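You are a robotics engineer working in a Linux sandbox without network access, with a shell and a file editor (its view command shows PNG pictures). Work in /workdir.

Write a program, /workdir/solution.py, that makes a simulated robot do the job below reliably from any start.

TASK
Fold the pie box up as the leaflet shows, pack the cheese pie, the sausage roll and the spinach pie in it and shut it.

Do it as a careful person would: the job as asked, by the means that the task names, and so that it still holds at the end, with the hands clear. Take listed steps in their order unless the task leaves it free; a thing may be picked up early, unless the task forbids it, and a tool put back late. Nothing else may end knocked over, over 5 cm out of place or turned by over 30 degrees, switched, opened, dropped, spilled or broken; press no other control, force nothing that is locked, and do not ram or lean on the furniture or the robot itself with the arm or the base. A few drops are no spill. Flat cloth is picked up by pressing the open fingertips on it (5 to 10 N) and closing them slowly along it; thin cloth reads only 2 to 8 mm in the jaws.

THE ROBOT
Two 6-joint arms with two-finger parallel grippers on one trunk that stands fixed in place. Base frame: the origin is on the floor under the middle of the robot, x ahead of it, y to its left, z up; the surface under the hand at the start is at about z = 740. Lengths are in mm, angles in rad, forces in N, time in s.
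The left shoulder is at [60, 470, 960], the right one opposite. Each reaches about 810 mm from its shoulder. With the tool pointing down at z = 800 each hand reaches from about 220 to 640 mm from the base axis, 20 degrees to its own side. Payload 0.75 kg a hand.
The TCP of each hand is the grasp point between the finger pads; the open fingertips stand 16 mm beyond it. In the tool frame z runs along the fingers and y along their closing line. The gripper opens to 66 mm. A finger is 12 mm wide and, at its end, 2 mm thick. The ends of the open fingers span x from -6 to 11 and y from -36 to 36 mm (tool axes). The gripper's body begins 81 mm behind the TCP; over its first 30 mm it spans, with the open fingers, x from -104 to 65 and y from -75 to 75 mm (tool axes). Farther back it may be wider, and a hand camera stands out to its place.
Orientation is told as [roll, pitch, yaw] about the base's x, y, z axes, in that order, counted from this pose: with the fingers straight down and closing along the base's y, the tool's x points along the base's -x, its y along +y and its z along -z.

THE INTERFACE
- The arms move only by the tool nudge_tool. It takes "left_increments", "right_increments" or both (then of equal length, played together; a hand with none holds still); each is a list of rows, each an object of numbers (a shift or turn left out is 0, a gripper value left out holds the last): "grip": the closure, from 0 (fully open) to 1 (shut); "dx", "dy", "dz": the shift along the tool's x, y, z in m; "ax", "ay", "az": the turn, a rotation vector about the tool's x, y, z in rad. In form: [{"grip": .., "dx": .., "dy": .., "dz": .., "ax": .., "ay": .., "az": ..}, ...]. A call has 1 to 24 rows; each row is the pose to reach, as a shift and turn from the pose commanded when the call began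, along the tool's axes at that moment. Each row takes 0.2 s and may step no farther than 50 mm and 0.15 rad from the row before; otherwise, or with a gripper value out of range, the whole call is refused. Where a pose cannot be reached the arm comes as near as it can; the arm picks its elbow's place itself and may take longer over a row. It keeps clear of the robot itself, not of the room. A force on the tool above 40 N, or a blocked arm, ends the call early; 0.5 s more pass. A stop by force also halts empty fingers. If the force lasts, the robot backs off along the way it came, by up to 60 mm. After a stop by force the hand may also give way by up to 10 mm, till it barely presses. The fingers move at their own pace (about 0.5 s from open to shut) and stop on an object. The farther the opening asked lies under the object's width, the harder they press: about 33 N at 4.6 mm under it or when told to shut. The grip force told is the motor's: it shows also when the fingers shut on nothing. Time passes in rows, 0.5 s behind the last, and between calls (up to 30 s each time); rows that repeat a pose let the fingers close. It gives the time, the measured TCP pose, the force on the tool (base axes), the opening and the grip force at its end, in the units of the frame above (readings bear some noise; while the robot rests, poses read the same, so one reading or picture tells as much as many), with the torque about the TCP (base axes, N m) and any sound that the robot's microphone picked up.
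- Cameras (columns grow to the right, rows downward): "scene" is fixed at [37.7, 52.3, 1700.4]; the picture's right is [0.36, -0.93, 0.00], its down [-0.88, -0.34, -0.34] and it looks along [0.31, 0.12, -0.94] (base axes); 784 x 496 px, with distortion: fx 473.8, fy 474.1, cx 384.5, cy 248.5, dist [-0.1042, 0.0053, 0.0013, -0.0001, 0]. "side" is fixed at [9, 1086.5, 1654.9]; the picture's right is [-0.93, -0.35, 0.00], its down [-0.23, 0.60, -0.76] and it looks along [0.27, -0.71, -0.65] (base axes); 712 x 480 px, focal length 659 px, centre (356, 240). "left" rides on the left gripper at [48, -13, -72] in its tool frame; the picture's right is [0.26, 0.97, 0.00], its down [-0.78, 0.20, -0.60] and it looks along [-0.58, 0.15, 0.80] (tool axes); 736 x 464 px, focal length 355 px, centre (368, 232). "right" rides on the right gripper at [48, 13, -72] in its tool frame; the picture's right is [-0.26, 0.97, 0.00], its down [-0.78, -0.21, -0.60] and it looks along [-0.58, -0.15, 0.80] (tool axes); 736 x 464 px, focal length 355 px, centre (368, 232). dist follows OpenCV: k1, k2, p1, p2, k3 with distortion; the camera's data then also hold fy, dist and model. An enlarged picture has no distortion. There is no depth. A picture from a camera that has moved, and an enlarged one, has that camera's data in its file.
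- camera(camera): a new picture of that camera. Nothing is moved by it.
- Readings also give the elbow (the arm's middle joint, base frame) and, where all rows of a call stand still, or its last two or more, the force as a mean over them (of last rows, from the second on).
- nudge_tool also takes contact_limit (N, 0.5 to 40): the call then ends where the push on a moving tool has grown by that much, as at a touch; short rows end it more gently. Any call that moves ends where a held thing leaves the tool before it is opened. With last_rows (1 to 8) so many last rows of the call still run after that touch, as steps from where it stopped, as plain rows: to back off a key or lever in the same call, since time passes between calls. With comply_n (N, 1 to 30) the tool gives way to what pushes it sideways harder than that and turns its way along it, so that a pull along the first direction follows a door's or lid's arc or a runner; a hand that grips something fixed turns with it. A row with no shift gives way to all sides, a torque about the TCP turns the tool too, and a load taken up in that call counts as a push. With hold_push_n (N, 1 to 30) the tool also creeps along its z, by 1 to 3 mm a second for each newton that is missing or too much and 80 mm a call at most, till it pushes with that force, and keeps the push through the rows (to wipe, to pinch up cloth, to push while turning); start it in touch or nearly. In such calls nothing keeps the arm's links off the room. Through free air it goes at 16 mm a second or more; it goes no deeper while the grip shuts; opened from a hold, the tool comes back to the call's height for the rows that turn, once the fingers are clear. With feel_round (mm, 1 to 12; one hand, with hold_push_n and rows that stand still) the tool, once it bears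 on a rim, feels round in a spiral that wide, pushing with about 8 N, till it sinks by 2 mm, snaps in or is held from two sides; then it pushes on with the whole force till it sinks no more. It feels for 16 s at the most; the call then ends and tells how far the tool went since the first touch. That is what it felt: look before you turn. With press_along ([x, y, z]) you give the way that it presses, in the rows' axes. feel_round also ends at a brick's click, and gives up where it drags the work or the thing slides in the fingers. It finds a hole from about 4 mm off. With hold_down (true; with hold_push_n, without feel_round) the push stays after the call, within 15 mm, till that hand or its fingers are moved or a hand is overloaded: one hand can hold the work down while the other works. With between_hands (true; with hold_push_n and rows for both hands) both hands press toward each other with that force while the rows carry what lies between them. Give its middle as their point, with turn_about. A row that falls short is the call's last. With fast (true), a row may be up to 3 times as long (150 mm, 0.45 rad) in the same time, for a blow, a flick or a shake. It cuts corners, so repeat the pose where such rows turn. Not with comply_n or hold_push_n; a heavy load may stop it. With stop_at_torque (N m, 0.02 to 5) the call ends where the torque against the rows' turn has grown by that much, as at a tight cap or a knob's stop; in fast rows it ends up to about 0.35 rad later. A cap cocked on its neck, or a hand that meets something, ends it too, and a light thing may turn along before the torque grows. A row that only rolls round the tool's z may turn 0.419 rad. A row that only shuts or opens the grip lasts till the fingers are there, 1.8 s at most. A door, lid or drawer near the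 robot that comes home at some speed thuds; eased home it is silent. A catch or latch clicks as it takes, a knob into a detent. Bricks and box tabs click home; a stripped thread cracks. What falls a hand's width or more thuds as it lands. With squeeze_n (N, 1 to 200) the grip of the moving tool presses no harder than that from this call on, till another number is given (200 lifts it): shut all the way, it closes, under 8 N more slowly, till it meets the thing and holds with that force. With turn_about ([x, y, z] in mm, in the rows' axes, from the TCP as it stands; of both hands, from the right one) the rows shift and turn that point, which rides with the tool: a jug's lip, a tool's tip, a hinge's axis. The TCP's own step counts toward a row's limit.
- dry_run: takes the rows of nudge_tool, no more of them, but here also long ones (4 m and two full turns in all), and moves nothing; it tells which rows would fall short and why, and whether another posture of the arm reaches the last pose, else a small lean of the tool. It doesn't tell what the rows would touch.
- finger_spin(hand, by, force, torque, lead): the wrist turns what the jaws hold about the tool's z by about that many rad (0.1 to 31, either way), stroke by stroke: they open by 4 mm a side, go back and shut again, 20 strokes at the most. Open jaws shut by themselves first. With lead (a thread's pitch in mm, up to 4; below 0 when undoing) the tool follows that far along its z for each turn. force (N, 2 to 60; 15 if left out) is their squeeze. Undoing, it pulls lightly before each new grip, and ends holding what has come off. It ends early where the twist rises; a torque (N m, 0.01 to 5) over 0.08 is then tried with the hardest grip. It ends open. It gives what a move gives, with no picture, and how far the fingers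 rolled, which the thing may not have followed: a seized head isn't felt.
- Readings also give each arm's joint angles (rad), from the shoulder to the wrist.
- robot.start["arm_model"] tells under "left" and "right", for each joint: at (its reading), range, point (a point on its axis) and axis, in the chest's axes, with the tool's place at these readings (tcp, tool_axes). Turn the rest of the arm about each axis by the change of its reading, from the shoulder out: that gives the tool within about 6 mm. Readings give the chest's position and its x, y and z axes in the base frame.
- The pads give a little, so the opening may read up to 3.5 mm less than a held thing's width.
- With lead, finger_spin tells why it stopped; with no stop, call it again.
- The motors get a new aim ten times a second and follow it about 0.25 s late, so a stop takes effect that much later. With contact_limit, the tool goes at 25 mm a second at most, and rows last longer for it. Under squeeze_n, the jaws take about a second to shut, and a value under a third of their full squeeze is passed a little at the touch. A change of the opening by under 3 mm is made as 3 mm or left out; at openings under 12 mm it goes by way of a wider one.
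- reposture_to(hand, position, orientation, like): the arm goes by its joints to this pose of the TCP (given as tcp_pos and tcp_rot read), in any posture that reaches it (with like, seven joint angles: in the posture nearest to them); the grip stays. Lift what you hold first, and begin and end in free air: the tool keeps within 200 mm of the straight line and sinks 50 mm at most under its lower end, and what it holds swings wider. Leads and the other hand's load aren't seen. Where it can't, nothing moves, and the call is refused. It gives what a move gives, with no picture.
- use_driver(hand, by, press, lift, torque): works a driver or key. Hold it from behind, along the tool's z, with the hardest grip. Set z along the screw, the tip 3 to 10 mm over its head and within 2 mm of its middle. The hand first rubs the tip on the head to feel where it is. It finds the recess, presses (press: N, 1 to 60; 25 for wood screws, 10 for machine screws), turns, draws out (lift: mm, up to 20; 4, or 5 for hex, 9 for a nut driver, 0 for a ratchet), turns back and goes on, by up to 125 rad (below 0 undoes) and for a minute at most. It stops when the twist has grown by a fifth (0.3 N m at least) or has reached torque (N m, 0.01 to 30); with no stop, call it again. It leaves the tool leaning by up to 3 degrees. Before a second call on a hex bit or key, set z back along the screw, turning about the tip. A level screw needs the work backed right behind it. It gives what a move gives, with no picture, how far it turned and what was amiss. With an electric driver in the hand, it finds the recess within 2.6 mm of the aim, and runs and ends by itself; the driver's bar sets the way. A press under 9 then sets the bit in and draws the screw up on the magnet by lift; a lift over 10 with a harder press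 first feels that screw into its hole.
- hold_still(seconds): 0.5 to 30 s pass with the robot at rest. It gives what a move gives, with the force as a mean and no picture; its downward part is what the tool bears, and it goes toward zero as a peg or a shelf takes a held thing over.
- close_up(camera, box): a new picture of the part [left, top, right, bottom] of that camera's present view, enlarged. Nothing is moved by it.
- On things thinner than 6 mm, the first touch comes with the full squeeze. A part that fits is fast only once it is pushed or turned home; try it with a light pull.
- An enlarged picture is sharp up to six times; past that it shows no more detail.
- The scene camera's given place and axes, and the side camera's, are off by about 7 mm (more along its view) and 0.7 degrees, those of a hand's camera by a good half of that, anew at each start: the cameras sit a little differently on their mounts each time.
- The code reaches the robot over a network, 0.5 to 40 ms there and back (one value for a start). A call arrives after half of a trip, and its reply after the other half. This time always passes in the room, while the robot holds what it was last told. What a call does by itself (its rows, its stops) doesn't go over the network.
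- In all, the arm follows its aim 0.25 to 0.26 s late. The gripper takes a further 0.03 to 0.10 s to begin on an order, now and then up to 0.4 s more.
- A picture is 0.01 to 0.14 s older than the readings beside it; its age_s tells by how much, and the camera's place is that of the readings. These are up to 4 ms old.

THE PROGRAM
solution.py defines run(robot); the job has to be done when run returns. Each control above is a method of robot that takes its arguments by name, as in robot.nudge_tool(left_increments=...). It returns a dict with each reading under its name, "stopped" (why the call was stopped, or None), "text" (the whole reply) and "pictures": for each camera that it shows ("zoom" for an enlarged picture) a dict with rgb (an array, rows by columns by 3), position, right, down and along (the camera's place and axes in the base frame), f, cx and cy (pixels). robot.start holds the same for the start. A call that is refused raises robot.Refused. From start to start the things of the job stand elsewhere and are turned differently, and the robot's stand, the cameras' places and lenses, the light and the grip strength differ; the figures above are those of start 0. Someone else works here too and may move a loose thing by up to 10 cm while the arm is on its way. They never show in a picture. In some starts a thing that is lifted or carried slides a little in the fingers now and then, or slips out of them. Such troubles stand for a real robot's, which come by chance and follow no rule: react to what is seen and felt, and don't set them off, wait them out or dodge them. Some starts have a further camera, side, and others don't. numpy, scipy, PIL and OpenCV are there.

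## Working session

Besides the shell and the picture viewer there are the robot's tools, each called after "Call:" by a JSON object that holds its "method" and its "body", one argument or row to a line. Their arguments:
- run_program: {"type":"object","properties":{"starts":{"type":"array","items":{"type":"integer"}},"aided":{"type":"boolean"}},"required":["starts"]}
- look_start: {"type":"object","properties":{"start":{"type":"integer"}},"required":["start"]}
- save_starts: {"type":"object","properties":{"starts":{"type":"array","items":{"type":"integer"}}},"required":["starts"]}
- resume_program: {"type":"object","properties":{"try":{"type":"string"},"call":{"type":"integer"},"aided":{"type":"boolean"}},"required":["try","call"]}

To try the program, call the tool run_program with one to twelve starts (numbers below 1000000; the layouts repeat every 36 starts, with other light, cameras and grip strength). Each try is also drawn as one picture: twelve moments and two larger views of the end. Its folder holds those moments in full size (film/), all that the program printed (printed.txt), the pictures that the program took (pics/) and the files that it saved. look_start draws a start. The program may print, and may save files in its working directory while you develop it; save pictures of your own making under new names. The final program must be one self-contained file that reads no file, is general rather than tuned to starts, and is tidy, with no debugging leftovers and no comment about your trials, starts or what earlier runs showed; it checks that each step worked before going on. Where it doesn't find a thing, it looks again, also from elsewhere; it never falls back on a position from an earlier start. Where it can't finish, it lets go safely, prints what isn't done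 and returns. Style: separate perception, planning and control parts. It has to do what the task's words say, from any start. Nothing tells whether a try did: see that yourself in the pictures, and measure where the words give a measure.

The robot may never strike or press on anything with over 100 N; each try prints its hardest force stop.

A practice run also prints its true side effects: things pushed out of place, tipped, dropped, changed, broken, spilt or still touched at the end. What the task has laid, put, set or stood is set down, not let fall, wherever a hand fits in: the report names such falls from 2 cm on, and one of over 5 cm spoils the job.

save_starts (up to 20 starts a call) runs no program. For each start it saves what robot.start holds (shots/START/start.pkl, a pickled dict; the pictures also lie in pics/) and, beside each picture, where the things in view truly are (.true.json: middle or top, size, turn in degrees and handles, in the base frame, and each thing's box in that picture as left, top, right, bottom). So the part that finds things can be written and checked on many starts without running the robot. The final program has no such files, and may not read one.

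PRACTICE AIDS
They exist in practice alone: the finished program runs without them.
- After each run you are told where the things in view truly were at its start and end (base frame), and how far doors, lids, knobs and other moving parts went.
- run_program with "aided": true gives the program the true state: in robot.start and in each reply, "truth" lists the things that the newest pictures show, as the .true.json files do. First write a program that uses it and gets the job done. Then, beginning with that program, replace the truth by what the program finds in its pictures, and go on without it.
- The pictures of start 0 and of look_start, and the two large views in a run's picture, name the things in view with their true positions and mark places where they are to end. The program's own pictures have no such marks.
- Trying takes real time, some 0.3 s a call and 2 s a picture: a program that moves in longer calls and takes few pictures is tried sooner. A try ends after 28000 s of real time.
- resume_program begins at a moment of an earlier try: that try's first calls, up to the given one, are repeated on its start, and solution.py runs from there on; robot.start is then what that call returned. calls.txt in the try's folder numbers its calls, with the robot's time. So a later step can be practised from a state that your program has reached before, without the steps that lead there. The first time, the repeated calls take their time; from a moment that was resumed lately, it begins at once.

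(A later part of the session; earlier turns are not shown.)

```bash
cd /workdir && sed -n 330,640p src/k_job.py
```

```text
        """Slides the flat-sided blank toward its place for a step, a fingertip of each hand on it, till it will do."""
        for _ in range(10):
            if self.planner.suits(station, self.box.pose, 5) or self.stands_for(station, self.box.pose):
                return
            if self.world.overlap():
                self.free_blank()
                continue
            goal = self.planner.place(station)
            way = [self.box.pose] + along_way(self.planner.way(self.box.pose, goal), 12)
            way = way[:4 + next((i for i, pose in enumerate(way) if self.planner.suits(station, pose, 10)), len(way))]
            hands = [hand for hand in HANDS if len(self.planner.pad(hand, way)) > min(3, len(way) - 1)]
            if len(hands) < 2:
                way, hands = self.planner.straight_way(goal), hands or ["left"]
            self.drag(way, self.reach_for(way, *hands))
        raise Trouble("the blank does not slide to its place")

    def reach_for(self, way, *hands):
        """Brings fingertips over the blank, and gives their paths along as much of the way as all can go."""
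        paths = {hand: self.planner.pad(hand, way) for hand in hands}
        count = min(len(path) for path in paths.values())
        if count < 2:
            raise Trouble("the blank is out of reach")
        for hand, path in paths.items():
            self.hands.go(hand, self.hands.arms[hand].posture(path[0] + 27 * UP), 0)
        self.confirm()
        return {hand: path[:count] for hand, path in paths.items()}

    def drag(self, way, paths):
        self.hands.drag(paths)
        self.world.box = Box(way[min(map(len, paths.values())) - 1], self.angles)
        self.look(mm=25, degrees=12)

    def pry_ear(self, wall):
        """The right hand pins the blank while the left hand lifts the wall's left ear off the table."""
        hands, ear = self.hands, f"left {wall} ear"
        hands.enter(prying(wall), self.box.pose)
        hands.perform(self.approach(lambda angles: pinning(wall)), self.box.pose)
        hands.pin("right", 22)
        for _ in range(3):
            self.look()
            hands.enter(prying(wall), self.box.pose)
            hands.perform(prying(wall), self.box.pose)
            hands.pry("left", self.box.pose((-143, WALLS[wall] * 85, 0)), -self.box.pose.R[:, 0], EAR_LENGTH)
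            self.look({ear: 22})
            if ear_is_up(wall, self.angles):
                break
        hands.unload("right", vec(0, -20, 50))
        hands.home("right")
        if not ear_is_up(wall, self.angles):
            raise Trouble("the ear stays flat")

    def raise_wall(self, wall):
        hands, ear = self.hands, f"left {wall} ear"
        self.slide(wall_station(wall, self.angles))
        if not ear_is_up(wall, self.angles):
            self.pry_ear(wall)
        hands.home("right")
        stroke = self.approach(partial(wall_raising, wall))
        hands.perform(stroke, self.box.pose, slice(1, 4))
        hands.jaws("left", 0)
        hands.perform(stroke, self.box.pose, slice(4, None))
        self.holds["left"] = hold = Hold(stroke.end, self.box.pose)
        self.look({wall: 88, ear: 0})
        if self.angles[wall] < 62:
            raise Trouble("the ear has slipped from the jaws")
        if wall == "back":
            self.shift("left", wall_station("front", self.angles))
        hands.perform(wall_creasing(wall), hold.flat, slice(1, -1))
        hands.wait(10)
        hands.perform(wall_creasing(wall), hold.flat, slice(-1, None))
        del self.holds["left"]
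        hands.jaws("left", 28, 3)
        hands.draw_back("left", 50)
        self.world.box = self.box.but({wall: 85, ear: 0})
        hands.home("left")
        self.look({wall: 84, ear: 0}, mm=15, degrees=7)

    def hold_for(self, side):
        """Has the other hand hold the box while a side is folded; gives that hand."""
        hand = OTHER[side]
        if hand not in self.holds:
            self.let_go(side)
            if side == "right":
                self.hands.home("right")
                self.take(hand, lambda angles: front_grip(angles["front"]))
                self.hands.glide(hand, self.box.pose @ front_grip().end, rest=1)
                self.note_hold(hand)
                self.world.box = self.box.but({"front": 90})
            else:
                self.hands.home("left")
                self.take(hand, lambda angles: side_grip("right"))
        return hand

    def fold_ear(self, side, wall):
        self.carry(self.hold_for(side), ear_station(side, self.angles))
        stroke = back_ear_folding(side, self.angles) if wall == "back" else front_ear_folding(side)
        self.sweep(stroke, -2, 10)
        self.look({f"{side} {wall} ear": 89})

    def sweep(self, stroke, pause, seconds):
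        """Makes a folding stroke, holding the crease at its farthest for a while so that it sets."""
        self.hands.enter(stroke, self.box.pose)
        self.hands.perform(stroke, self.box.pose, slice(1, pause))
        self.hands.wait(seconds)
        self.hands.perform(stroke, self.box.pose, slice(pause, None))

    def raise_side(self, side):
        self.carry(self.hold_for(side), raising_station(side, self.angles))
        self.sweep(side_raising(side), -4, 10)
        self.look({side + " outer": 50})

    def square_back(self):
        self.carry(self.hold_for("right"), rolling_station("right", self.angles))
        self.let_go("left", 45)
        self.look({"front": 88})
        self.hands.perform(self.approach(back_squaring), self.box.pose, slice(1, 3))
        self.hands.jaws("left", 0)
        self.hands.perform(back_squaring(self.angles), self.box.pose, slice(3, None))
        self.hands.jaws("left", 0)
        self.hands.jaws("left", 26, 2)
        self.hands.glide("left", self.hands.meant("left") + 70 * UP)
        self.look({"back": 86})

    def lock_side(self, side):
        """Rolls the side's inner wall over the ears, squeezes it flat and presses its tabs into the floor's slots."""
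        hands = self.hands
        self.carry(self.hold_for(side), rolling_station(side, self.angles))
        stroke, clicks = side_rolling(side, self.angles), hands.clicks
        hands.enter(stroke, self.box.pose)
        try:
            hands.perform(stroke, self.box.pose)
            self.double_wall(side)
            for squeeze, push in ((6, 15), (10, 24), (15, 32)):
                if self.tabs[side] + hands.clicks - clicks < 2:
                    hands.jaws(side, 14, 2)
                    hands.glide(side, self.box.pose @ side_locking(side, 40), rest=1)
                    hands.jaws(side, 0, 6, squeeze_n=squeeze)
                    hands.bear(side, -push * UP)
                    hands.ease_off(side, 14)
        finally:
            self.tabs[side] += hands.clicks - clicks
            hands.ease_off(side, 22 if hands.width(side) < 18 else OPEN)
            hands.draw_back(side, np.clip(TABLE + 115 - hands.meant(side).p[2], 30, 95))
        if side not in self.locked:
            raise Trouble("the tabs did not click home")
        self.look()

    def double_wall(self, side):
        """Squeezes the inner wall against the outer one, low down, since its tabs must scrape over the floor."""
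        hands = self.hands
        for height in (14, 8, 8):
            hands.glide(side, self.box.pose @ side_locking(side, height), rest=5, width=0)
            if hands.width(side) < 9:
                return
            hands.jaws(side, 26, 3)
        raise Trouble("the inner wall does not go home")

    def set_at(self, station):
        """Has the left hand slide the made-up box to its place for a step, unless it stands there."""
        for hand in list(self.holds):
            self.let_go(hand)
        if not self.stands_for(station, self.box.pose):
            self.hands.home("right")
            self.take("left", lambda angles: turning_grip())
            self.carry("left", station)
            self.let_go("left")
            self.hands.home("left")
            self.look()

    def find_pastry(self, name):
        """Looks from above and, failing that, with the right hand's camera into the box, at the tray and around the box.

        Gives the pastry's pose in the frame of the box, or None.
        """
        world, names = self.world, [other for other in PASTRIES if other not in self.world.packed]
        self.find_food(self.eyes.table())
        tray = [] if world.tray is None else [self.box.pose.inverse()(world.tray.p)]
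        for point in [(0, 12, 20), *tray, (0, -170, 0), (190, -60, 0), (-170, -100, 0), (150, 170, 0)]:
            if name in world.pastries:
                break
            self.turn_to("right", point, -90, 62)
            view = self.eyes.from_hand("right", self.box.pose(np.add(point, rounded(300, 200, 0) @ np.eye(2, 3))))
            world.pastries.update(find_pastries(view, world, names))
        return self.box.pose.inverse() @ world.pastries[name] if name in world.pastries else None

    def spot(self, hand, poses):
        """Where the hand's camera shows the pastries that should be at about these poses."""
        focus = np.vstack([pose(PASTRIES[name].points * (2.5, 2.5, 1)) for name, pose in poses.items()])
        return fit_pastries(self.eyes.from_hand(hand, focus), self.box, poses)

    def pack(self, name):
        hand, world = "right", self.world
        self.set_at(packing_station(self.angles))
        self.hands.home(*HANDS)
        place = self.find_pastry(name)
        if place is None:
            raise Trouble("it is not to be seen")
        if not in_box(place):
            berth = self.planner.berth(hand, name)
            self.pick_up(hand, name, berth)
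            self.lay_in(hand, name, berth)
            place = berth.pose
        self.inspect_packing(hand, name, place)

    def pick_up(self, hand, name, berth):
        hands = self.hands
        stroke, frame = self.planner.grasp(hand, name, berth)
        hands.enter(stroke, frame)
        for leg in (1, 2):
            frame = self.aim_anew(hand, name) @ frame
            hands.glide(hand, frame @ stroke.keys[leg - 1][0])
            hands.perform(stroke, frame, slice(leg, leg + 1), without=name)
        del self.world.pastries[name]
        hands.jaws(hand, OPEN)
        self.carried = stroke, frame
        hands.jaws(hand, 0, 8, squeeze_n=4)
        hands.glide(hand, hands.meant(hand) + 90 * UP, step=20)
        self.feel(hand, name)

    def aim_anew(self, hand, name):
        """Looks at the pastry under the hand, and gives the small move that takes it to where it is seen."""
        before = self.world.pastries[name]
        now = self.spot(hand, {name: before}).get(name)
        if now is not None and PASTRIES[name].round:
            now = Pose(now.p, before.R)
        if now is None or not close_to(now, before, 12, 15):
            raise Trouble("it has been moved")
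        self.world.pastries[name] = now
        return now @ before.inverse()

    def lay_in(self, hand, name, berth):
        hands, stroke = self.hands, placing(hand, berth)
        hands.enter(stroke, self.box.pose, keep_grip=True)
        self.confirm()
        self.feel(hand, name)
        hands.perform(stroke, self.box.pose, slice(1, -1), keep_grip=True)
        self.feel(hand, name)
        self.carried = None
        hands.perform(stroke, self.box.pose, slice(-1, None))
        hands.jaws(hand, stroke.keys[-1][1], 3)
        hands.glide(hand, hands.meant(hand) @ Pose((0, 0, -25)), self.box.pose @ stroke.start, step=15, squeeze_n=200)

    def feel(self, hand, name):
        if not -16 < self.hands.width(hand) - PASTRIES[name].width < 6:
            raise Trouble("it is not in the jaws as it should be")

    def inspect_packing(self, hand, name, place):
        """Sees that a pastry lies in the box, and where all lie that are in it."""
        world = self.world
        self.turn_to(hand, (0, 12, 20), -90, 62)
        self.look()
        seen = self.spot(hand, {other: self.box.pose @ pose for other, pose in {**world.packed, name: place}.items()})
        if name not in seen:
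            place = self.find_pastry(name) or place
            if not in_box(place):
                raise Trouble("it has not stayed in the box")
        world.pastries.pop(name, None)
        world.packed[name] = place
        world.packed.update((other, self.box.pose.inverse() @ pose) for other, pose in seen.items())

    def hold_lid(self):
        if "right" not in self.holds:
            self.set_at(lid_station(self.angles))
            self.take("right", lid_grip)

    def fold_wing(self, side):
        """The other hand holds the lid, by its tuck flap once that is folded."""
        hand = OTHER[side]
        if self.angles["tuck"] < 30 and side == "left":
            self.hold_lid()
        elif hand not in self.holds:
            if side not in self.holds:
                self.set_at(lid_station(self.angles))
                self.hands.home(side)
            self.take(hand, partial(tuck_grip, hand))
            self.let_go(side, 80)
        self.sweep(wing_folding(side, self.angles), -5, 8)
        self.world.box = self.box.but({side + " wing": 90})
        if self.angles["tuck"] >= 30:
            self.let_go(hand)
        self.inspect_lid()

    def inspect_lid(self):
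        """From the front, where it shows best how far the wings are turned in."""
        self.turn_to("left", (0, 25, 130), -90, 30)
        self.look({name: self.angles[name] for name in ("left wing", "right wing") if self.angles[name] > 30})

    def fold_tuck(self):
        self.hold_lid()
        self.sweep(tuck_folding(self.angles), -3, 0.5)
        self.look({"tuck": 62})

    def shut(self):
        hands = self.hands
        self.set_at(lid_station(self.angles))
        hands.home("right")
        hands.perform(self.approach(shutting), self.box.pose)
        hands.send({"left": [hands.goal["left"]] * 7}, hold_push_n=3, press=-UP)
        hands.wait(10)
        hands.glide("left", hands.meant("left") + 60 * UP, step=10)
        self.world.box = Box(self.box.pose @ Pose((0, -10, 0)), {**self.angles, **LID_STATES[1]})
        hands.home("left")
        self.turn_to("right", (0, 0, 50), -10, 15)
        hands.wait(10)
        self.look(*LID_STATES, mm=20, degrees=6, doubt=7)


def run(robot):
    Job(robot).run()
```

```bash
cd /workdir && cat src/j_hands.py src/e_motion.py
```

```text
class Hands(Motion):
    """Moves that keep clear of what is known to stand around. A move that is cut short raises Trouble."""

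    def __init__(self, robot, world):
        super().__init__(robot)
        self.world = world

    def space(self, hand, box=None, without=None):
        other = self.arms[OTHER[hand]]
        parts = {"other " + name: part for name, part in arm_parts(other, other.q, self.width(other.name)).items()}
        return Space(self.arms[hand], {**self.world.things(without), **parts}, box)

    def send(self, rows, widths=None, **options):
        grips = {hand: 1 - np.clip(np.asarray(width, float) / OPEN, 0, 1) for hand, width in (widths or {}).items()}
        stop = self.play(rows, grips, **options)
        if stop or "out of reach" in self.reply["text"]:
            raise Trouble(stop or "a hand could not reach its place")

    def check(self, hand, postures, widths, without=None):
        space = self.space(hand, without=without)
        for q, width in zip(postures, np.broadcast_to(widths, len(postures))):
            gap, part, thing = space.nearest(q, width, ("table", "tray"))
            if gap < (-12 if thing.startswith("other") else -3 if thing in PASTRIES else 1):
                raise Trouble(f"the {hand} hand's {part} would meet the {thing}")

    def go(self, hand, q, width=None):
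        """Goes to a posture round whatever is in the way; the wrist is turned over or back high up."""
        arm = self.arms[hand]
        if q[4] * self.goal[hand][4] < 0:
            self.go(hand, arm.gate(q[4] > 0), width)
            self.reposture(hand, arm.gate(q[4] < 0))
        self.regain(hand)
        if np.abs(q - self.goal[hand]).max() < 1e-3 and width is None:
            return
        space, widest = self.space(hand, self.world.box), max(self.width(hand), width or 0)
        route = space.route(self.goal[hand], q, widest) or space.route(self.goal[hand], q, widest, 12)
        if route is None:
            raise Trouble(f"the {hand} hand finds no way round the {space.nearest(q, widest)[2]}")
        self.send({hand: self.swing(hand, *route)}, {} if width is None else {hand: width})

    def home(self, *hands):
        for hand in hands:
            self.go(hand, self.arms[hand].home)

    def glide(self, hand, *poses, step=30.0, rest=0, width=None, **options):
        """Goes along straight lines."""
        postures = self.line(hand, *poses, step=step, rest=rest)
        self.check(hand, postures, self.width(hand))
        self.send({hand: postures}, {} if width is None else {hand: width}, **options)

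    def jaws(self, hand, width, rows=1, **options):
        self.send({hand: [self.goal[hand]] * rows}, {hand: width}, **options)

    def draw_back(self, hand, distance):
        self.glide(hand, self.meant(hand) @ Pose((0, 0, -distance)), step=20)

    def enter(self, stroke, frame, keep_grip=False):
        """Goes to the start of a stroke."""
        pose, width = stroke.keys[0]
        q = self.arms[stroke.hand].posture(frame @ pose, slack=0.15, over=stroke.over)
        if q is None:
            raise Trouble(f"the {stroke.hand} hand cannot reach {np.round(frame(pose.p))}")
        self.go(stroke.hand, q, None if keep_grip else width)

    def perform(self, stroke, frame, legs=slice(1, None), keep_grip=False, without=None):
        """Makes these legs of a stroke, coming to rest after each."""
        hand = stroke.hand
        for leg in stroke.legs[legs]:
            postures, widths = self.postures(hand, [frame @ pose for pose, _ in leg]), [width for _, width in leg]
            self.check(hand, postures, widths, without)
            self.send({hand: postures}, {} if keep_grip else {hand: widths})

    def toward(self, hand, q, rows):
        return [self.goal[hand] + (q - self.goal[hand]) * (i + 1) / rows for i in range(rows)]

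    def from_here(self, hand, poses, tip=TIP):
        """Postures for poses that start from where a pushing arm truly is."""
        return self.postures(hand, poses, tip, seed=self.arms[hand].q)

    def bear(self, hand, force, q=None, tip=TIP, rows=4):
        """Pushes with a force against what holds the tip back."""
        arm = self.arms[hand]
        self.send({hand: self.toward(hand, arm.loaded(arm.q if q is None else q, force, tip), rows)})

    def ease_off(self, hand, width):
        """Stops pushing and opens the jaws to that width."""
        self.send({hand: self.toward(hand, self.arms[hand].q.copy(), 3)}, {hand: width}, squeeze_n=200)

    def unload(self, hand, shift):
        """Stops pushing and goes off by the shift."""
        pose, count = self.pose(hand), 1 + int(norm(shift) / 15)
        away = self.from_here(hand, [pose + shift * (i + 1) / count for i in range(count)])
        self.send({hand: self.toward(hand, self.arms[hand].q.copy(), 2) + away})

    def pin(self, hand, force):
        """Presses the shut fingers down, somewhat along their own line so that they don't skid."""
        way = 0.47 * self.pose(hand).R[:, 2] * (1, 1, 0) - UP
        self.bear(hand, 0.6 * force * way, self.goal[hand])
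        gain = 0.8
        for _ in range(3):
            self.bear(hand, gain * force * way, rows=2)
            missing = force - self.force(hand)[2]
            if abs(missing) < 3:
                break
            gain = min(gain + 0.8 * missing / force, 1.3)

    def pry(self, hand, edge, outward, length):
        """From the table beside a flap: slides a fingertip against its edge and, pushing on, lifts it by friction."""
        arm, tip, down, push = self.arms[hand], fingertip(OPEN / 2), 9, 9
        self.bear(hand, -0.7 * down * UP, self.goal[hand], tip)
        start = self.pose(hand)
        slide = -outward * ((start(tip) - edge) @ outward + 3)
        rows = [arm.loaded(q, -down * (UP + 0.8 * outward), tip)
                for q in self.from_here(hand, [start + slide * share for share in np.linspace(0, 1, 5)], tip)]
        self.send({hand: self.toward(hand, rows[0], 2) + rows[1:]})
        self.bear(hand, -down * UP - (push + 3) * outward, tip=tip)
        start, angles = self.pose(hand), rad(np.arange(0, 61, 5))
        spokes = [outward * np.cos(angle) + UP * np.sin(angle) for angle in angles]
        arc = [Pose(start(tip) + (spoke - outward) * length, turn(0.35 * angle * np.cross(outward, UP)) @ start.R) @ Pose(-tip)
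               for spoke, angle in zip(spokes, angles)]
        rows = [arm.loaded(q, -push * spoke, tip) for q, spoke in zip(self.from_here(hand, arc, tip), spokes)]
        self.send({hand: self.toward(hand, rows[0], 2) + rows[1:]})
        self.unload(hand, 25 * spokes[-1])

    def drag(self, paths, push=9):
        """Presses shut fingers on the blank and takes it along, slowly and leading by its friction."""
        pressing = {"hold_push_n": push, "press": -UP}
        for hand, poses in paths.items():
            self.glide(hand, poses[0] + 8 * UP)
        self.send({hand: [self.goal[hand]] * 9 for hand in paths}, **pressing)
        rows = {}
        for hand, marks in paths.items():
            rise = (self.meant(hand).p - marks[0].p) * UP
            poses = marks[:1] + [a.toward(b, share) for a, b in zip(marks, marks[1:]) for share in (1 / 3, 2 / 3, 1)]
            postures = self.postures(hand, [pose + rise for pose in poses[1:]])
            steps = np.diff([pose(TIP) for pose in poses], axis=0)
            pulls = [0.6 * push * step / max(norm(step), 0.7) for step in steps]
            rows[hand] = [self.arms[hand].loaded(q, pull) for q, pull in zip(postures, pulls)]
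            rows[hand] += [rows[hand][-1], postures[-1], postures[-1]]
        self.send(rows, **pressing)
        self.send({hand: self.line(hand, self.meant(hand) + 50 * UP) for hand in paths})


class Trouble(Exception):
    """A step that did not go as planned."""


STIFFNESS = 2.0


class Motion:
    """Moves the arms along paths of true tool poses, making up for the joints' sag and friction."""

    def __init__(self, robot):
        self.robot = robot
        self.arms = {h: Arm(h, robot.start) for h in HANDS}
        self.clicks = 0
        self.read(robot.start)
        self.aim, self.goal, self.way, self.sure = {}, {}, {}, {}
        for hand in HANDS:
            self.forget(hand)
            self.sure[hand] = False

    def read(self, reply):
        self.reply = reply
        self.clicks += reply["text"].count("click")
        for hand, arm in self.arms.items():
            arm.q = arm.refined(np.array(reply[hand + "_joint angles"])[JOINTS], reply[hand + "_tcp_pos"])
        return reply

    def forget(self, hand):
        """Takes the arm's command to be where the arm is."""
        arm = self.arms[hand]
        self.aim[hand], self.goal[hand], self.way[hand] = arm.nominal(arm.q), arm.q.copy(), np.zeros(6)
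        self.sure[hand] = False

    def pose(self, hand):
        return self.arms[hand].pose()

    def meant(self, hand):
        """The pose that the hand was last sent to."""
        return self.arms[hand].pose(self.goal[hand])

    def force(self, hand):
        return np.array(self.reply[hand + "_contact_force"], float)

    def width(self, hand):
        return self.reply[hand + "_width"]

    def postures(self, hand, poses, tip=TIP, slack=0.06, seed=None):
        arm, result = self.arms[hand], [self.goal[hand] if seed is None else seed]
        for pose in poses:
            q = arm.solve(pose, result[-1], tip, slack)
            if q is None:
                raise Trouble(f"the {hand} hand cannot reach {np.round(pose.p)}")
            result.append(q)
        return result[1:]

    def command(self, hand, q):
        """The pose to command so that the arm goes on to the posture."""
        arm = self.arms[hand]
        self.way[hand] = np.clip(self.way[hand] + (q - self.goal[hand]) / 0.004, -1, 1)
        self.goal[hand] = q
        low, high = arm.limits.T
        return arm.nominal(np.clip(q - arm.lag(q, self.way[hand]), low + 0.005, high - 0.005))

    def play(self, rows, grip=None, press=None, **options):
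        """Plays rows of joint postures, {hand: [q]}; tells why the call was stopped, if it was."""
        count = max(len(r) for r in rows.values())
        for first in range(0, count, 24):
            request, played = {}, {}
            for hand, postures in rows.items():
                played[hand] = [(self.goal[hand], self.aim[hand])]
                for i in range(first, min(first + 24, count)):
                    q = postures[min(i, len(postures) - 1)]
                    played[hand].append((q, self.within_step(played[hand][-1][1], self.command(hand, q))))
                closures = np.broadcast_to((grip or {}).get(hand), count)[first:]
                request[hand + "_increments"] = [self.row(hand, pose, closure)
                                                 for (_, pose), closure in zip(played[hand][1:], closures)]
            if press is not None:
                options["press_along"] = unit(sum(press @ self.aim[hand].R for hand in rows)).tolist()
            reply = self.read(self.robot.nudge_tool(**request, **options))
            self.follow(played, press, options.get("hold_push_n", 0))
            if reply["stopped"]:
                return reply["stopped"]
        return None

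    def follow(self, played, press, push):
        """Works out where the last call has left the commands."""
        stop = self.reply["stopped"] or ""
        on_line = "lies on the row's line" in stop
        for hand, arm in self.arms.items():
            if "force" in stop and not on_line or hand + " hand out of reach" in self.reply["text"]:
                self.forget(hand)
            elif hand in played:
                now = arm.nominal(arm.q)
                self.aim[hand] = played[hand][-1][1]
                if stop:
                    marks = [pose for _, pose in played[hand]]
                    between = [a.toward(b, s) for a, b in zip(marks, marks[1:]) for s in np.linspace(0, 1, 9)]
                    self.aim[hand] = min(between, key=lambda pose: norm(pose.p - now.p))
                    self.goal[hand], self.sure[hand] = arm.q.copy(), False
                if press is not None:
                    crept = press * ((now.p - arm.nominal(self.goal[hand]).p) @ press)
                    self.aim[hand] += crept + press * push / STIFFNESS
                    q = arm.solve(self.meant(hand) + crept, self.goal[hand], slack=0.3)
                    self.goal[hand], self.sure[hand] = arm.q.copy() if q is None else q, False

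    @staticmethod
    def within_step(start, pose):
        shift, angle = start.gap(pose)
        return start.toward(pose, min(1.0, 49 / max(shift, 1e-9), 0.147 / max(angle, 1e-9)))

    def row(self, hand, pose, grip):
        step = self.aim[hand].inverse() @ pose
        values = np.r_[step.p / 1000, turn_vector(step.R)]
        row = {key: float(v) for key, v in zip(("dx", "dy", "dz", "ax", "ay", "az"), values)}
        if grip is not None:
            row["grip"] = float(grip)
        return row

    def regain(self, hand):
        """In free air: sets the command anew in absolute terms, once it is no longer known exactly."""
        if not self.sure[hand]:
            self.reposture(hand, self.goal[hand])

    def reposture(self, hand, q):
        pose = self.command(hand, q)
        angles = Rotation.from_matrix(pose.R @ FINGERS_DOWN).as_euler("xyz")
        self.read(self.robot.reposture_to(hand=hand, position=pose.p.tolist(), orientation=angles.tolist(),
                                          like=np.insert(q, 2, 0).tolist()))
        self.aim[hand], self.sure[hand] = pose, True

    def line(self, hand, *poses, step=30.0, rest=0, tip=TIP):
        """Postures along straight lines from the present goal through the poses."""
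        path, start = [], self.meant(hand)
        for pose in poses:
            shift, angle = start.gap(pose)
            count = max(1, int(np.ceil(max(shift / step, angle / 0.12))))
            path += [start.toward(pose, (i + 1) / count) for i in range(count)]
            start = pose
        return self.postures(hand, path + [start] * rest, tip)

    def swing(self, hand, *goals):
        """Postures along straight lines in joint space."""
        arm, path = self.arms[hand], []
        start = self.goal[hand]
        for goal in goals:
            marks = [arm.nominal(start + (goal - start) * s) for s in np.linspace(0, 1, 13)]
            gaps = np.array([a.gap(b) for a, b in zip(marks, marks[1:])])
            effort = np.r_[0, np.cumsum(np.maximum(gaps[:, 0] / 38, gaps[:, 1] / 0.125) + 1e-6)]
            count = int(np.ceil(effort[-1]))
            shares = np.interp(np.linspace(0, effort[-1], count + 1)[1:], effort, np.linspace(0, 1, 13))
            path += [start + (goal - start) * s for s in shares]
            start = goal
        return path

    def wait(self, seconds):
        self.read(self.robot.hold_still(seconds=seconds))
```

```bash
cd /workdir && cat src/h_moves.py
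```

```text
class Stroke:
    """A path for one hand in the frame of the box. make turns a key into a tool pose and an opening of the jaws.

    The first leg holds only the start; each further leg leads on to the next key in short steps.
    """

    def __init__(self, hand, make, keys, over=False, stride=10.0):
        self.hand, self.over = hand, over
        keys = np.array(keys, float).reshape(len(keys), -1)
        self.legs = [[make(*keys[0])]]
        for a, b in zip(keys, keys[1:]):
            (start, was), (end, width) = make(*a), make(*b)
            shift, angle = start.gap(end)
            count = 1 + int(max(shift / stride, angle / 0.09, abs(width - was) / 12))
            self.legs.append([make(*(a + (b - a) * (i + 1) / count)) for i in range(count)])
        self.keys = [leg[-1] for leg in self.legs]
        self.start, self.end = self.keys[0][0], self.keys[-1][0]


def fingertip(y):
    return TIP + vec(0, y, 0)


def own_frames(angles):
    return Box(Pose(), angles).frames()


def beside(side, finger=-1, frame=Pose()):
    """Makes poses from keys (u, v, z, lean, tilt, heading, opening) told for the right side; mirrored for the left.

    The point is that of one fingertip, or with finger 0 the middle between them.
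    """
    s = SIDES[side]

    def make(u, v, z, lean, tilt, heading, width):
        if s < 0:
            lean, heading = 180 - lean, 180 - heading
        tip = fingertip(finger * s * width / 2)
        return frame @ tool_pose(vec(s * u, v, z), lean, tilt, lean - 90 - heading, tip), width

    return make


def pinching(hand, grasp, back, width):
    """Brings the open jaws along their own line to a grasp."""
    return Stroke(hand, lambda distance: (grasp @ Pose((0, 0, -distance)), width), [back, 0], stride=15)


def across_card(u, v, pointing, up):
    """A grasp of the flat blank by its faces, the fingers pointing to that azimuth and the tool's y up or down."""
    z, y = vec(np.cos(rad(pointing)), np.sin(rad(pointing)), 0), up * UP
    R = np.stack([np.cross(y, z), y, z], 1)
    return Pose(vec(u, v, 1) - R @ TIP, R)


WALLS = {"back": 1, "front": -1}
EAR_LENGTH = 54.5


def pinning(wall):
    """Sets the right hand's shut fingers on a wall's right ear."""
    def make(z):
        return tool_pose(vec(122, WALLS[wall] * 88, z), 0, 32, 0 if wall == "back" else 180), 0

    return Stroke("right", make, [30, 3], stride=14)


def prying(wall):
    """Sets a fingertip of the left hand on the table just off the end of a wall's left ear."""
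    def make(z):
        return tool_pose(vec(-153, WALLS[wall] * 85, z), 180, 7, 0, fingertip(OPEN / 2)), OPEN

    return Stroke("left", make, [25, 1], stride=12)


def by_the_ear(wall, angle, ear_angle):
    """The tool that holds a wall's left ear."""
    ear = f"left {wall} ear"
    grasp = across_card(-114, 87, -27, -1) if wall == "back" else across_card(-116, -94, 23, 1)
    return own_frames({wall: angle, ear: ear_angle})[ear] @ grasp + 2 * UP


def room_under(wall, angles):
    """How much lower than on the flat blank a finger can pass under a wall's ear."""
    return np.clip(20 * np.sin(rad(angles[wall])), 0, 14)


def ear_is_up(wall, angles):
    return EAR_LENGTH * np.sin(rad(angles[f"left {wall} ear"])) + room_under(wall, angles) > 14


def wall_raising(wall, angles):
    """Slips a finger under a wall's left ear, shuts the jaws at the fourth key and rolls the wall upright."""
    s, now = WALLS[wall], angles[wall]
    R = by_the_ear(wall, 0, 45 - 0.38 * now).R
    frame = own_frames({wall: now})[wall] @ Pose(-room_under(wall, angles) * UP)

    def make(share, u, z, angle, ear_angle, width):
        under = frame @ Pose(vec(u, s * (87 - 0.4 * (u + 117)), z) - R @ fingertip(s * 22), R)
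        return under.toward(by_the_ear(wall, angle, ear_angle), share), width

    first = now + 2, 42 - 0.38 * now
    keys = [(0, u, z, *first, 44) for u, z in ((-165, 30), (-160, 7), (-118, 7))]
    keys += [(1, -118, 7, *pair, 0) for pair in (first, (45 + now / 2, 25 - now / 4), (90, 0))]
    return Stroke("left", make, keys, over=True)


def wall_creasing(wall):
    """Rolls the held wall far past upright, so that it stands once it springs back."""
    top = (160, -31) if wall == "back" else (146, -27)
    return Stroke("left", lambda *angles: (by_the_ear(wall, *angles), 0), [(90, 0), (135, -22), top, (106, -3)], over=True)


def front_grip(angle=90, lean=23):
    return pinching("left", own_frames({"front": angle})["front"] @ across_card(-35, -100.5, 90 - lean, -1), 45, 40)


def side_grip(side, lean=24, height=32):
    return pinching(side, beside(side)(88.3, 4, height, -90, lean, -90, 0)[0], 75, 26)


PIVOTS = {"right": vec(-140, 0, 0), "left": vec(91, 0, 0)}


def tipped(side, angle):
    """The box with that side lifted by the angle; a side wall that still lies flat stays on the table."""
    R = turn((0, -SIDES[side] * rad(angle), 0))
    return Pose(PIVOTS[side] - R @ PIVOTS[side], R)


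def back_ear_folding(side, angles):
    """One finger sweeps the back ear in, below the lid's wing. The back wall gives way unless it is locked already."""
    s, ear = SIDES[side], side + " back ear"
    first, last = ((-22, 52, -100, 30), (-28, 50, -100, 30)) if s > 0 else ((-10, 50, -90, 30), (-10, 55, -110, 30))

    def behind(angle, out, up, gap, back=angles["back"]):
        return tuple(own_frames({"back": back, ear: angle})[ear]((s * (88.5 + out), 58.5 + up, 1 - gap)) * (s, 1, 1))

    farthest = behind(157, 43, 25, 3, 66) if s > 0 else behind(150, 42, 32, 3)
    keys = [behind(0, 85, 60, 26) + first, behind(0, 42, 35, 24) + first, behind(0, 42, 34, 3) + first,
            behind(35, 42, 33, 3) + first, behind(70, 42, 32, 3) + first, behind(110, 42, 31, 3) + last,
            farthest + last, (80, 8, 62) + last, (125, -15, 85, -15 if s > 0 else 0, 46, -95, 0)]
    return Stroke(side, beside(side), keys)


def front_ear_folding(side):
    keys = [(140, -82, 85, 0, 42), (130, -80, 28, 0, 42), (126, -38, 28, 0, 42), (103, -19, 28, 0, 44),
            (75, -18, 28, 5, 46), (54, -35, 30, 15, 48), (78, -18, 50, 5, 42), (130, -25, 80, 0, 42)]
    return Stroke(side, beside(side), [key + (-95, 0) if side == "right" else key[:3] + (12, 38, -90, 0) for key in keys])


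def side_raising(side):
    """The open jaws go round the side wall's end like a fork, and the lower finger lifts it upright."""
    leans = (10, 8, 0, -12, -22) if side == "right" else (0, 0, -5, -10, -15)

    def under(radius, angle):
        c, s = np.cos(rad(angle)), np.sin(rad(angle))
        return 90.7 + radius * c + 2 * s, -25 if side == "right" else -25 - angle / 6, radius * s - 1

    keys = [(250, -25, -18, leans[0], 62), (185, -25, -24, leans[0], 62), under(85, 5) + (leans[1], 60),
            under(66, 30) + (leans[2], 54), under(56, 60) + (leans[3], 46), under(54, 89) + (leans[4], 40)]
    keys += [under(*polar) + (leans[3], 46) for polar in ((56, 60), (80, 40), (150, 38), (170, 45))]
    return Stroke(side, beside(side), [key + (90, OPEN) for key in keys])


def back_squaring(angles):
    """Takes the folded right back ear from above and draws the back wall upright by it."""
    ear = "right back ear"
    grasp = own_frames({"back": 90, ear: 90})[ear].inverse() @ beside("right")(88.5, 20, 32, -90, 31, -90, 0)[0]

    def make(back, angle, ear_angle, width):
        return own_frames({"back": angle, ear: ear_angle})[ear] @ grasp @ Pose((0, 0, -back)), width

    now = angles["back"], angles[ear]
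    return Stroke("left", make, [(50, *now, 30), (0, *now, 30), (0, *now, 0), (0, 93, 89, 0)], stride=6)


def side_rolling(side, angles):
    """One finger pushes the side wall upright, rolls its inner half over the ears and ends with the jaws round it.

    A wall that has been rolled before is curled, or stands doubled already, and is met accordingly.
    """
    if side == "right":
        turns = (0, 29, -106), (-10, 32, -97), (-30, 33, -90), (-50, 30, -90), (-70, 26, -90), (-82, 23, -90)
    else:
        turns = (-15, 17, -109), (-22, 19, -101), (-40, 20, -92), (-60, 18, -90), (-80, 16, -90), (-90, 15, -90)
    slope = rad(np.clip(angles[side + " outer"], 38, 50))
    end, height = 90.7 + 133 * np.cos(slope), 133 * np.sin(slope)
    inward = [(42, -8, 70, 3, 56), (50, -2, 42, 4, 45), (60, 0, 22, 5, 34)]
    if angles[side + " top"] < 30:
        keys = [(end + 19, -18, height - 24, 0, 50), (160, -18, height / 2 + 27, 0, 50), (125, -18, 84, 0, 50),
                (92, -15, 95, 1, 55), (52, -12, 96, 2, 56)] + inward
    elif angles[side + " outer"] < 75:
        keys = [(135, -15, 95, 0, 40), (112, -15, 64, 0, 45), (85, -14, 69, 1, 52), (58, -12, 71, 2, 56)] + inward
    else:
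        keys = [(68, 2, 90, 5, 36)]
    return Stroke(side, beside(side), [(u, v, z, *turns[i], width) for u, v, z, i, width in keys + [(68, 2, 13, 5, 26)]])


def side_locking(side, height):
    return beside(side)(87, 4, height, -90, 23 if side == "right" else 15, -90, 0)[0]


class Berth:
    """Where a pastry is set down in the box, and how the tool is held there to keep clear of the walls and the lid.

    The jaws hold a pie from the left and the right, and the roll, which lies across, from the front and the back.
    """

    def __init__(self, name, u, v, above=0):
        self.kind, self.place = PASTRIES[name], vec(u, v, above)
        if name == "sausage roll":
            spin, self.lean, self.sideways = 90, 3, -np.clip(11 + 0.55 * v, 0, 31)
        else:
            spin, self.lean, self.sideways = 0, 7 + 0.45 * max(0, v + 8), -np.sign(u) * np.clip(abs(u) - 28, 0, 20)
        self.turned = turn((0, 0, rad(spin)))
        self.pose = Pose(self.place + 2 * UP, turn((0, 0, rad(spin + 90))))


BERTHS = {"cheese pie": (-37, -14), "sausage roll": (27, 37), "spinach pie": (38, -18)}


def leaning(height, lean, sideways):
    """The tool with its fingertips over the origin, closing along x, its top leaning toward -y and toward +x."""
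    R = turn((0, rad(sideways), 0)) @ tool_pose(vec(0, 0, 0), -90, lean, -90).R
    return Pose(height * UP - R @ TIP, R)


def picking(hand, height, lean, sideways):
    """Comes down on a pastry, in a frame at its middle whose x lies along the closing line."""
    return Stroke(hand, lambda z: (leaning(height + 0.25 * abs(sideways) + z, lean, sideways), OPEN), [60, 20, 0], stride=12)


def placing(hand, berth):
    """Lowers a pastry from over the box's middle to its berth. The last key lets go of it."""
    aside = vec(-0.2 * berth.place[0], -6 - berth.place[1], 0)

    def make(share, above, loose):
        tool = leaning(15 + 0.15 * abs(berth.sideways) + above, berth.lean, berth.sideways)
        return Pose(berth.place + share * aside, berth.turned) @ tool, berth.kind.width + 4 * loose

    return Stroke(hand, make, [(1, 85, 0), (0.1, 22, 0), (0, 0, 0), (0, 0, 1)], stride=12)


def upright_lid(angles):
    """The frame in which the lid stands as it would on an upright back wall."""
    return own_frames(angles)["lid"] @ own_frames({"back": 90})["lid"].inverse()


def lid_grip(angles):
    return pinching("right", beside("right", frame=upright_lid(angles))(66, 58.5, 103, 0, 66, 180, 0)[0], 85, 40)


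def wing_folding(side, angles):
    """One finger sweeps the wing round to the front while the other stays behind the lid.

    A light touch follows, in case the wing has sprung back too far.
    """
    path = [(85, -22, 65, 56), (44, -14, 54, 56), (34, 25, 54, 56), (10, 42, 54, 58), (-15, 41, 54, 56),
            (-32, 30, 54, 40), (-37, 20, 54, 23), (-15, 40, 54, 56), (10, 38, 54, 56), (-9, 36, 54, 56),
            (3, 36, 54, 56), (60, 42, 70, 58)]
    keys = [(83 + out, 58.5 - ahead, 65 + up, 0, 62, 180, width) for out, ahead, up, width in path]
    return Stroke(side, beside(side, 1, upright_lid(angles)), keys)


def tuck_folding(angles):
    """Folds the tuck flap only so far that it stays springy enough to hold the lid shut."""
    path = [(-22, 75, 56), (-14, 38, 56), (20, 40, 56), (42, 18, 58), (45, -5, 58), (40, -22, 52), (45, -5, 58),
            (48, 20, 60), (45, 65, 60)]
    keys = [(30, 58.5 - ahead, 179 + up, 0, 15, 0, width) for ahead, up, width in path]
    return Stroke("left", beside("left", -1, upright_lid(angles)), keys)


def tuck_grip(hand, angles):
    grasp = across_card(-25, 272.5, -90, -1) if hand == "left" else across_card(25, 272.5, -110, 1)
    return pinching(hand, own_frames(angles)["tuck"] @ grasp, 60, 40)


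def shutting(angles):
    """The jaws straddle the lid's edge, one finger on the lid and one on the tuck flap, and steer the flap inside."""
    hinge, upright = own_frames(angles)["lid"]((-10, 122.7, 1)), beside("left")(0, 0, 0, 0, 0, 180, 0)[0].R

    def along(angle):
        return vec(0, -np.sin(rad(angle)), np.cos(rad(angle)))

    def on_lid(lid):
        return hinge + 78.8 * along(lid) + along(lid - 90)

    def on_tuck(lid, tuck):
        return hinge + 113.8 * along(lid) + 29 * along(lid + tuck) + along(lid + tuck - 90)

    def make(u, v, z, pitch, width):
        R = turn((rad(pitch), 0, 0)) @ upright
        return Pose(vec(u, v, z) - R @ TIP, R), width

    def key(point, pitch, width, finger):
        return (*make(*point, pitch, width)[0](fingertip(finger * width / 2)), pitch, width)

    def on_both(lid, tuck):
        span = on_lid(lid) - on_tuck(lid, tuck)
        return key(on_lid(lid), deg(np.arctan2(span[2], span[1])), norm(span), -1)

    now = angles["lid"]
    last = (71, 14, 52), (76, 5, 62), (84, -4, 62), (93, -8, 62)
    if now > 60:
        keys = [key(on_lid(min(now, 80)) + 30 * UP, 0, 62, -1)]
    else:
        first = on_tuck(now, angles["tuck"])
        keys = [key(point, -5, 60, 1) for point in (first + 30 * UP, first)]
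        keys += [key(on_tuck(lid, tuck), -5, 60, 1) for lid, tuck in ((10, 78), (25, 85)) if lid > now]
        keys += [key(on_tuck(max(42, now), 92), -5, 56, 1)]
        keys += [on_both(max(lid, now), tuck) for lid, tuck in ((42, 92), (48, 105), (55, 113), (62, 113), (70, 111))]
    keys += [key(on_lid(lid), pitch, width, -1) for lid, pitch, width in last if lid > min(now, 80)]
    return Stroke("left", make, keys, stride=6)
```

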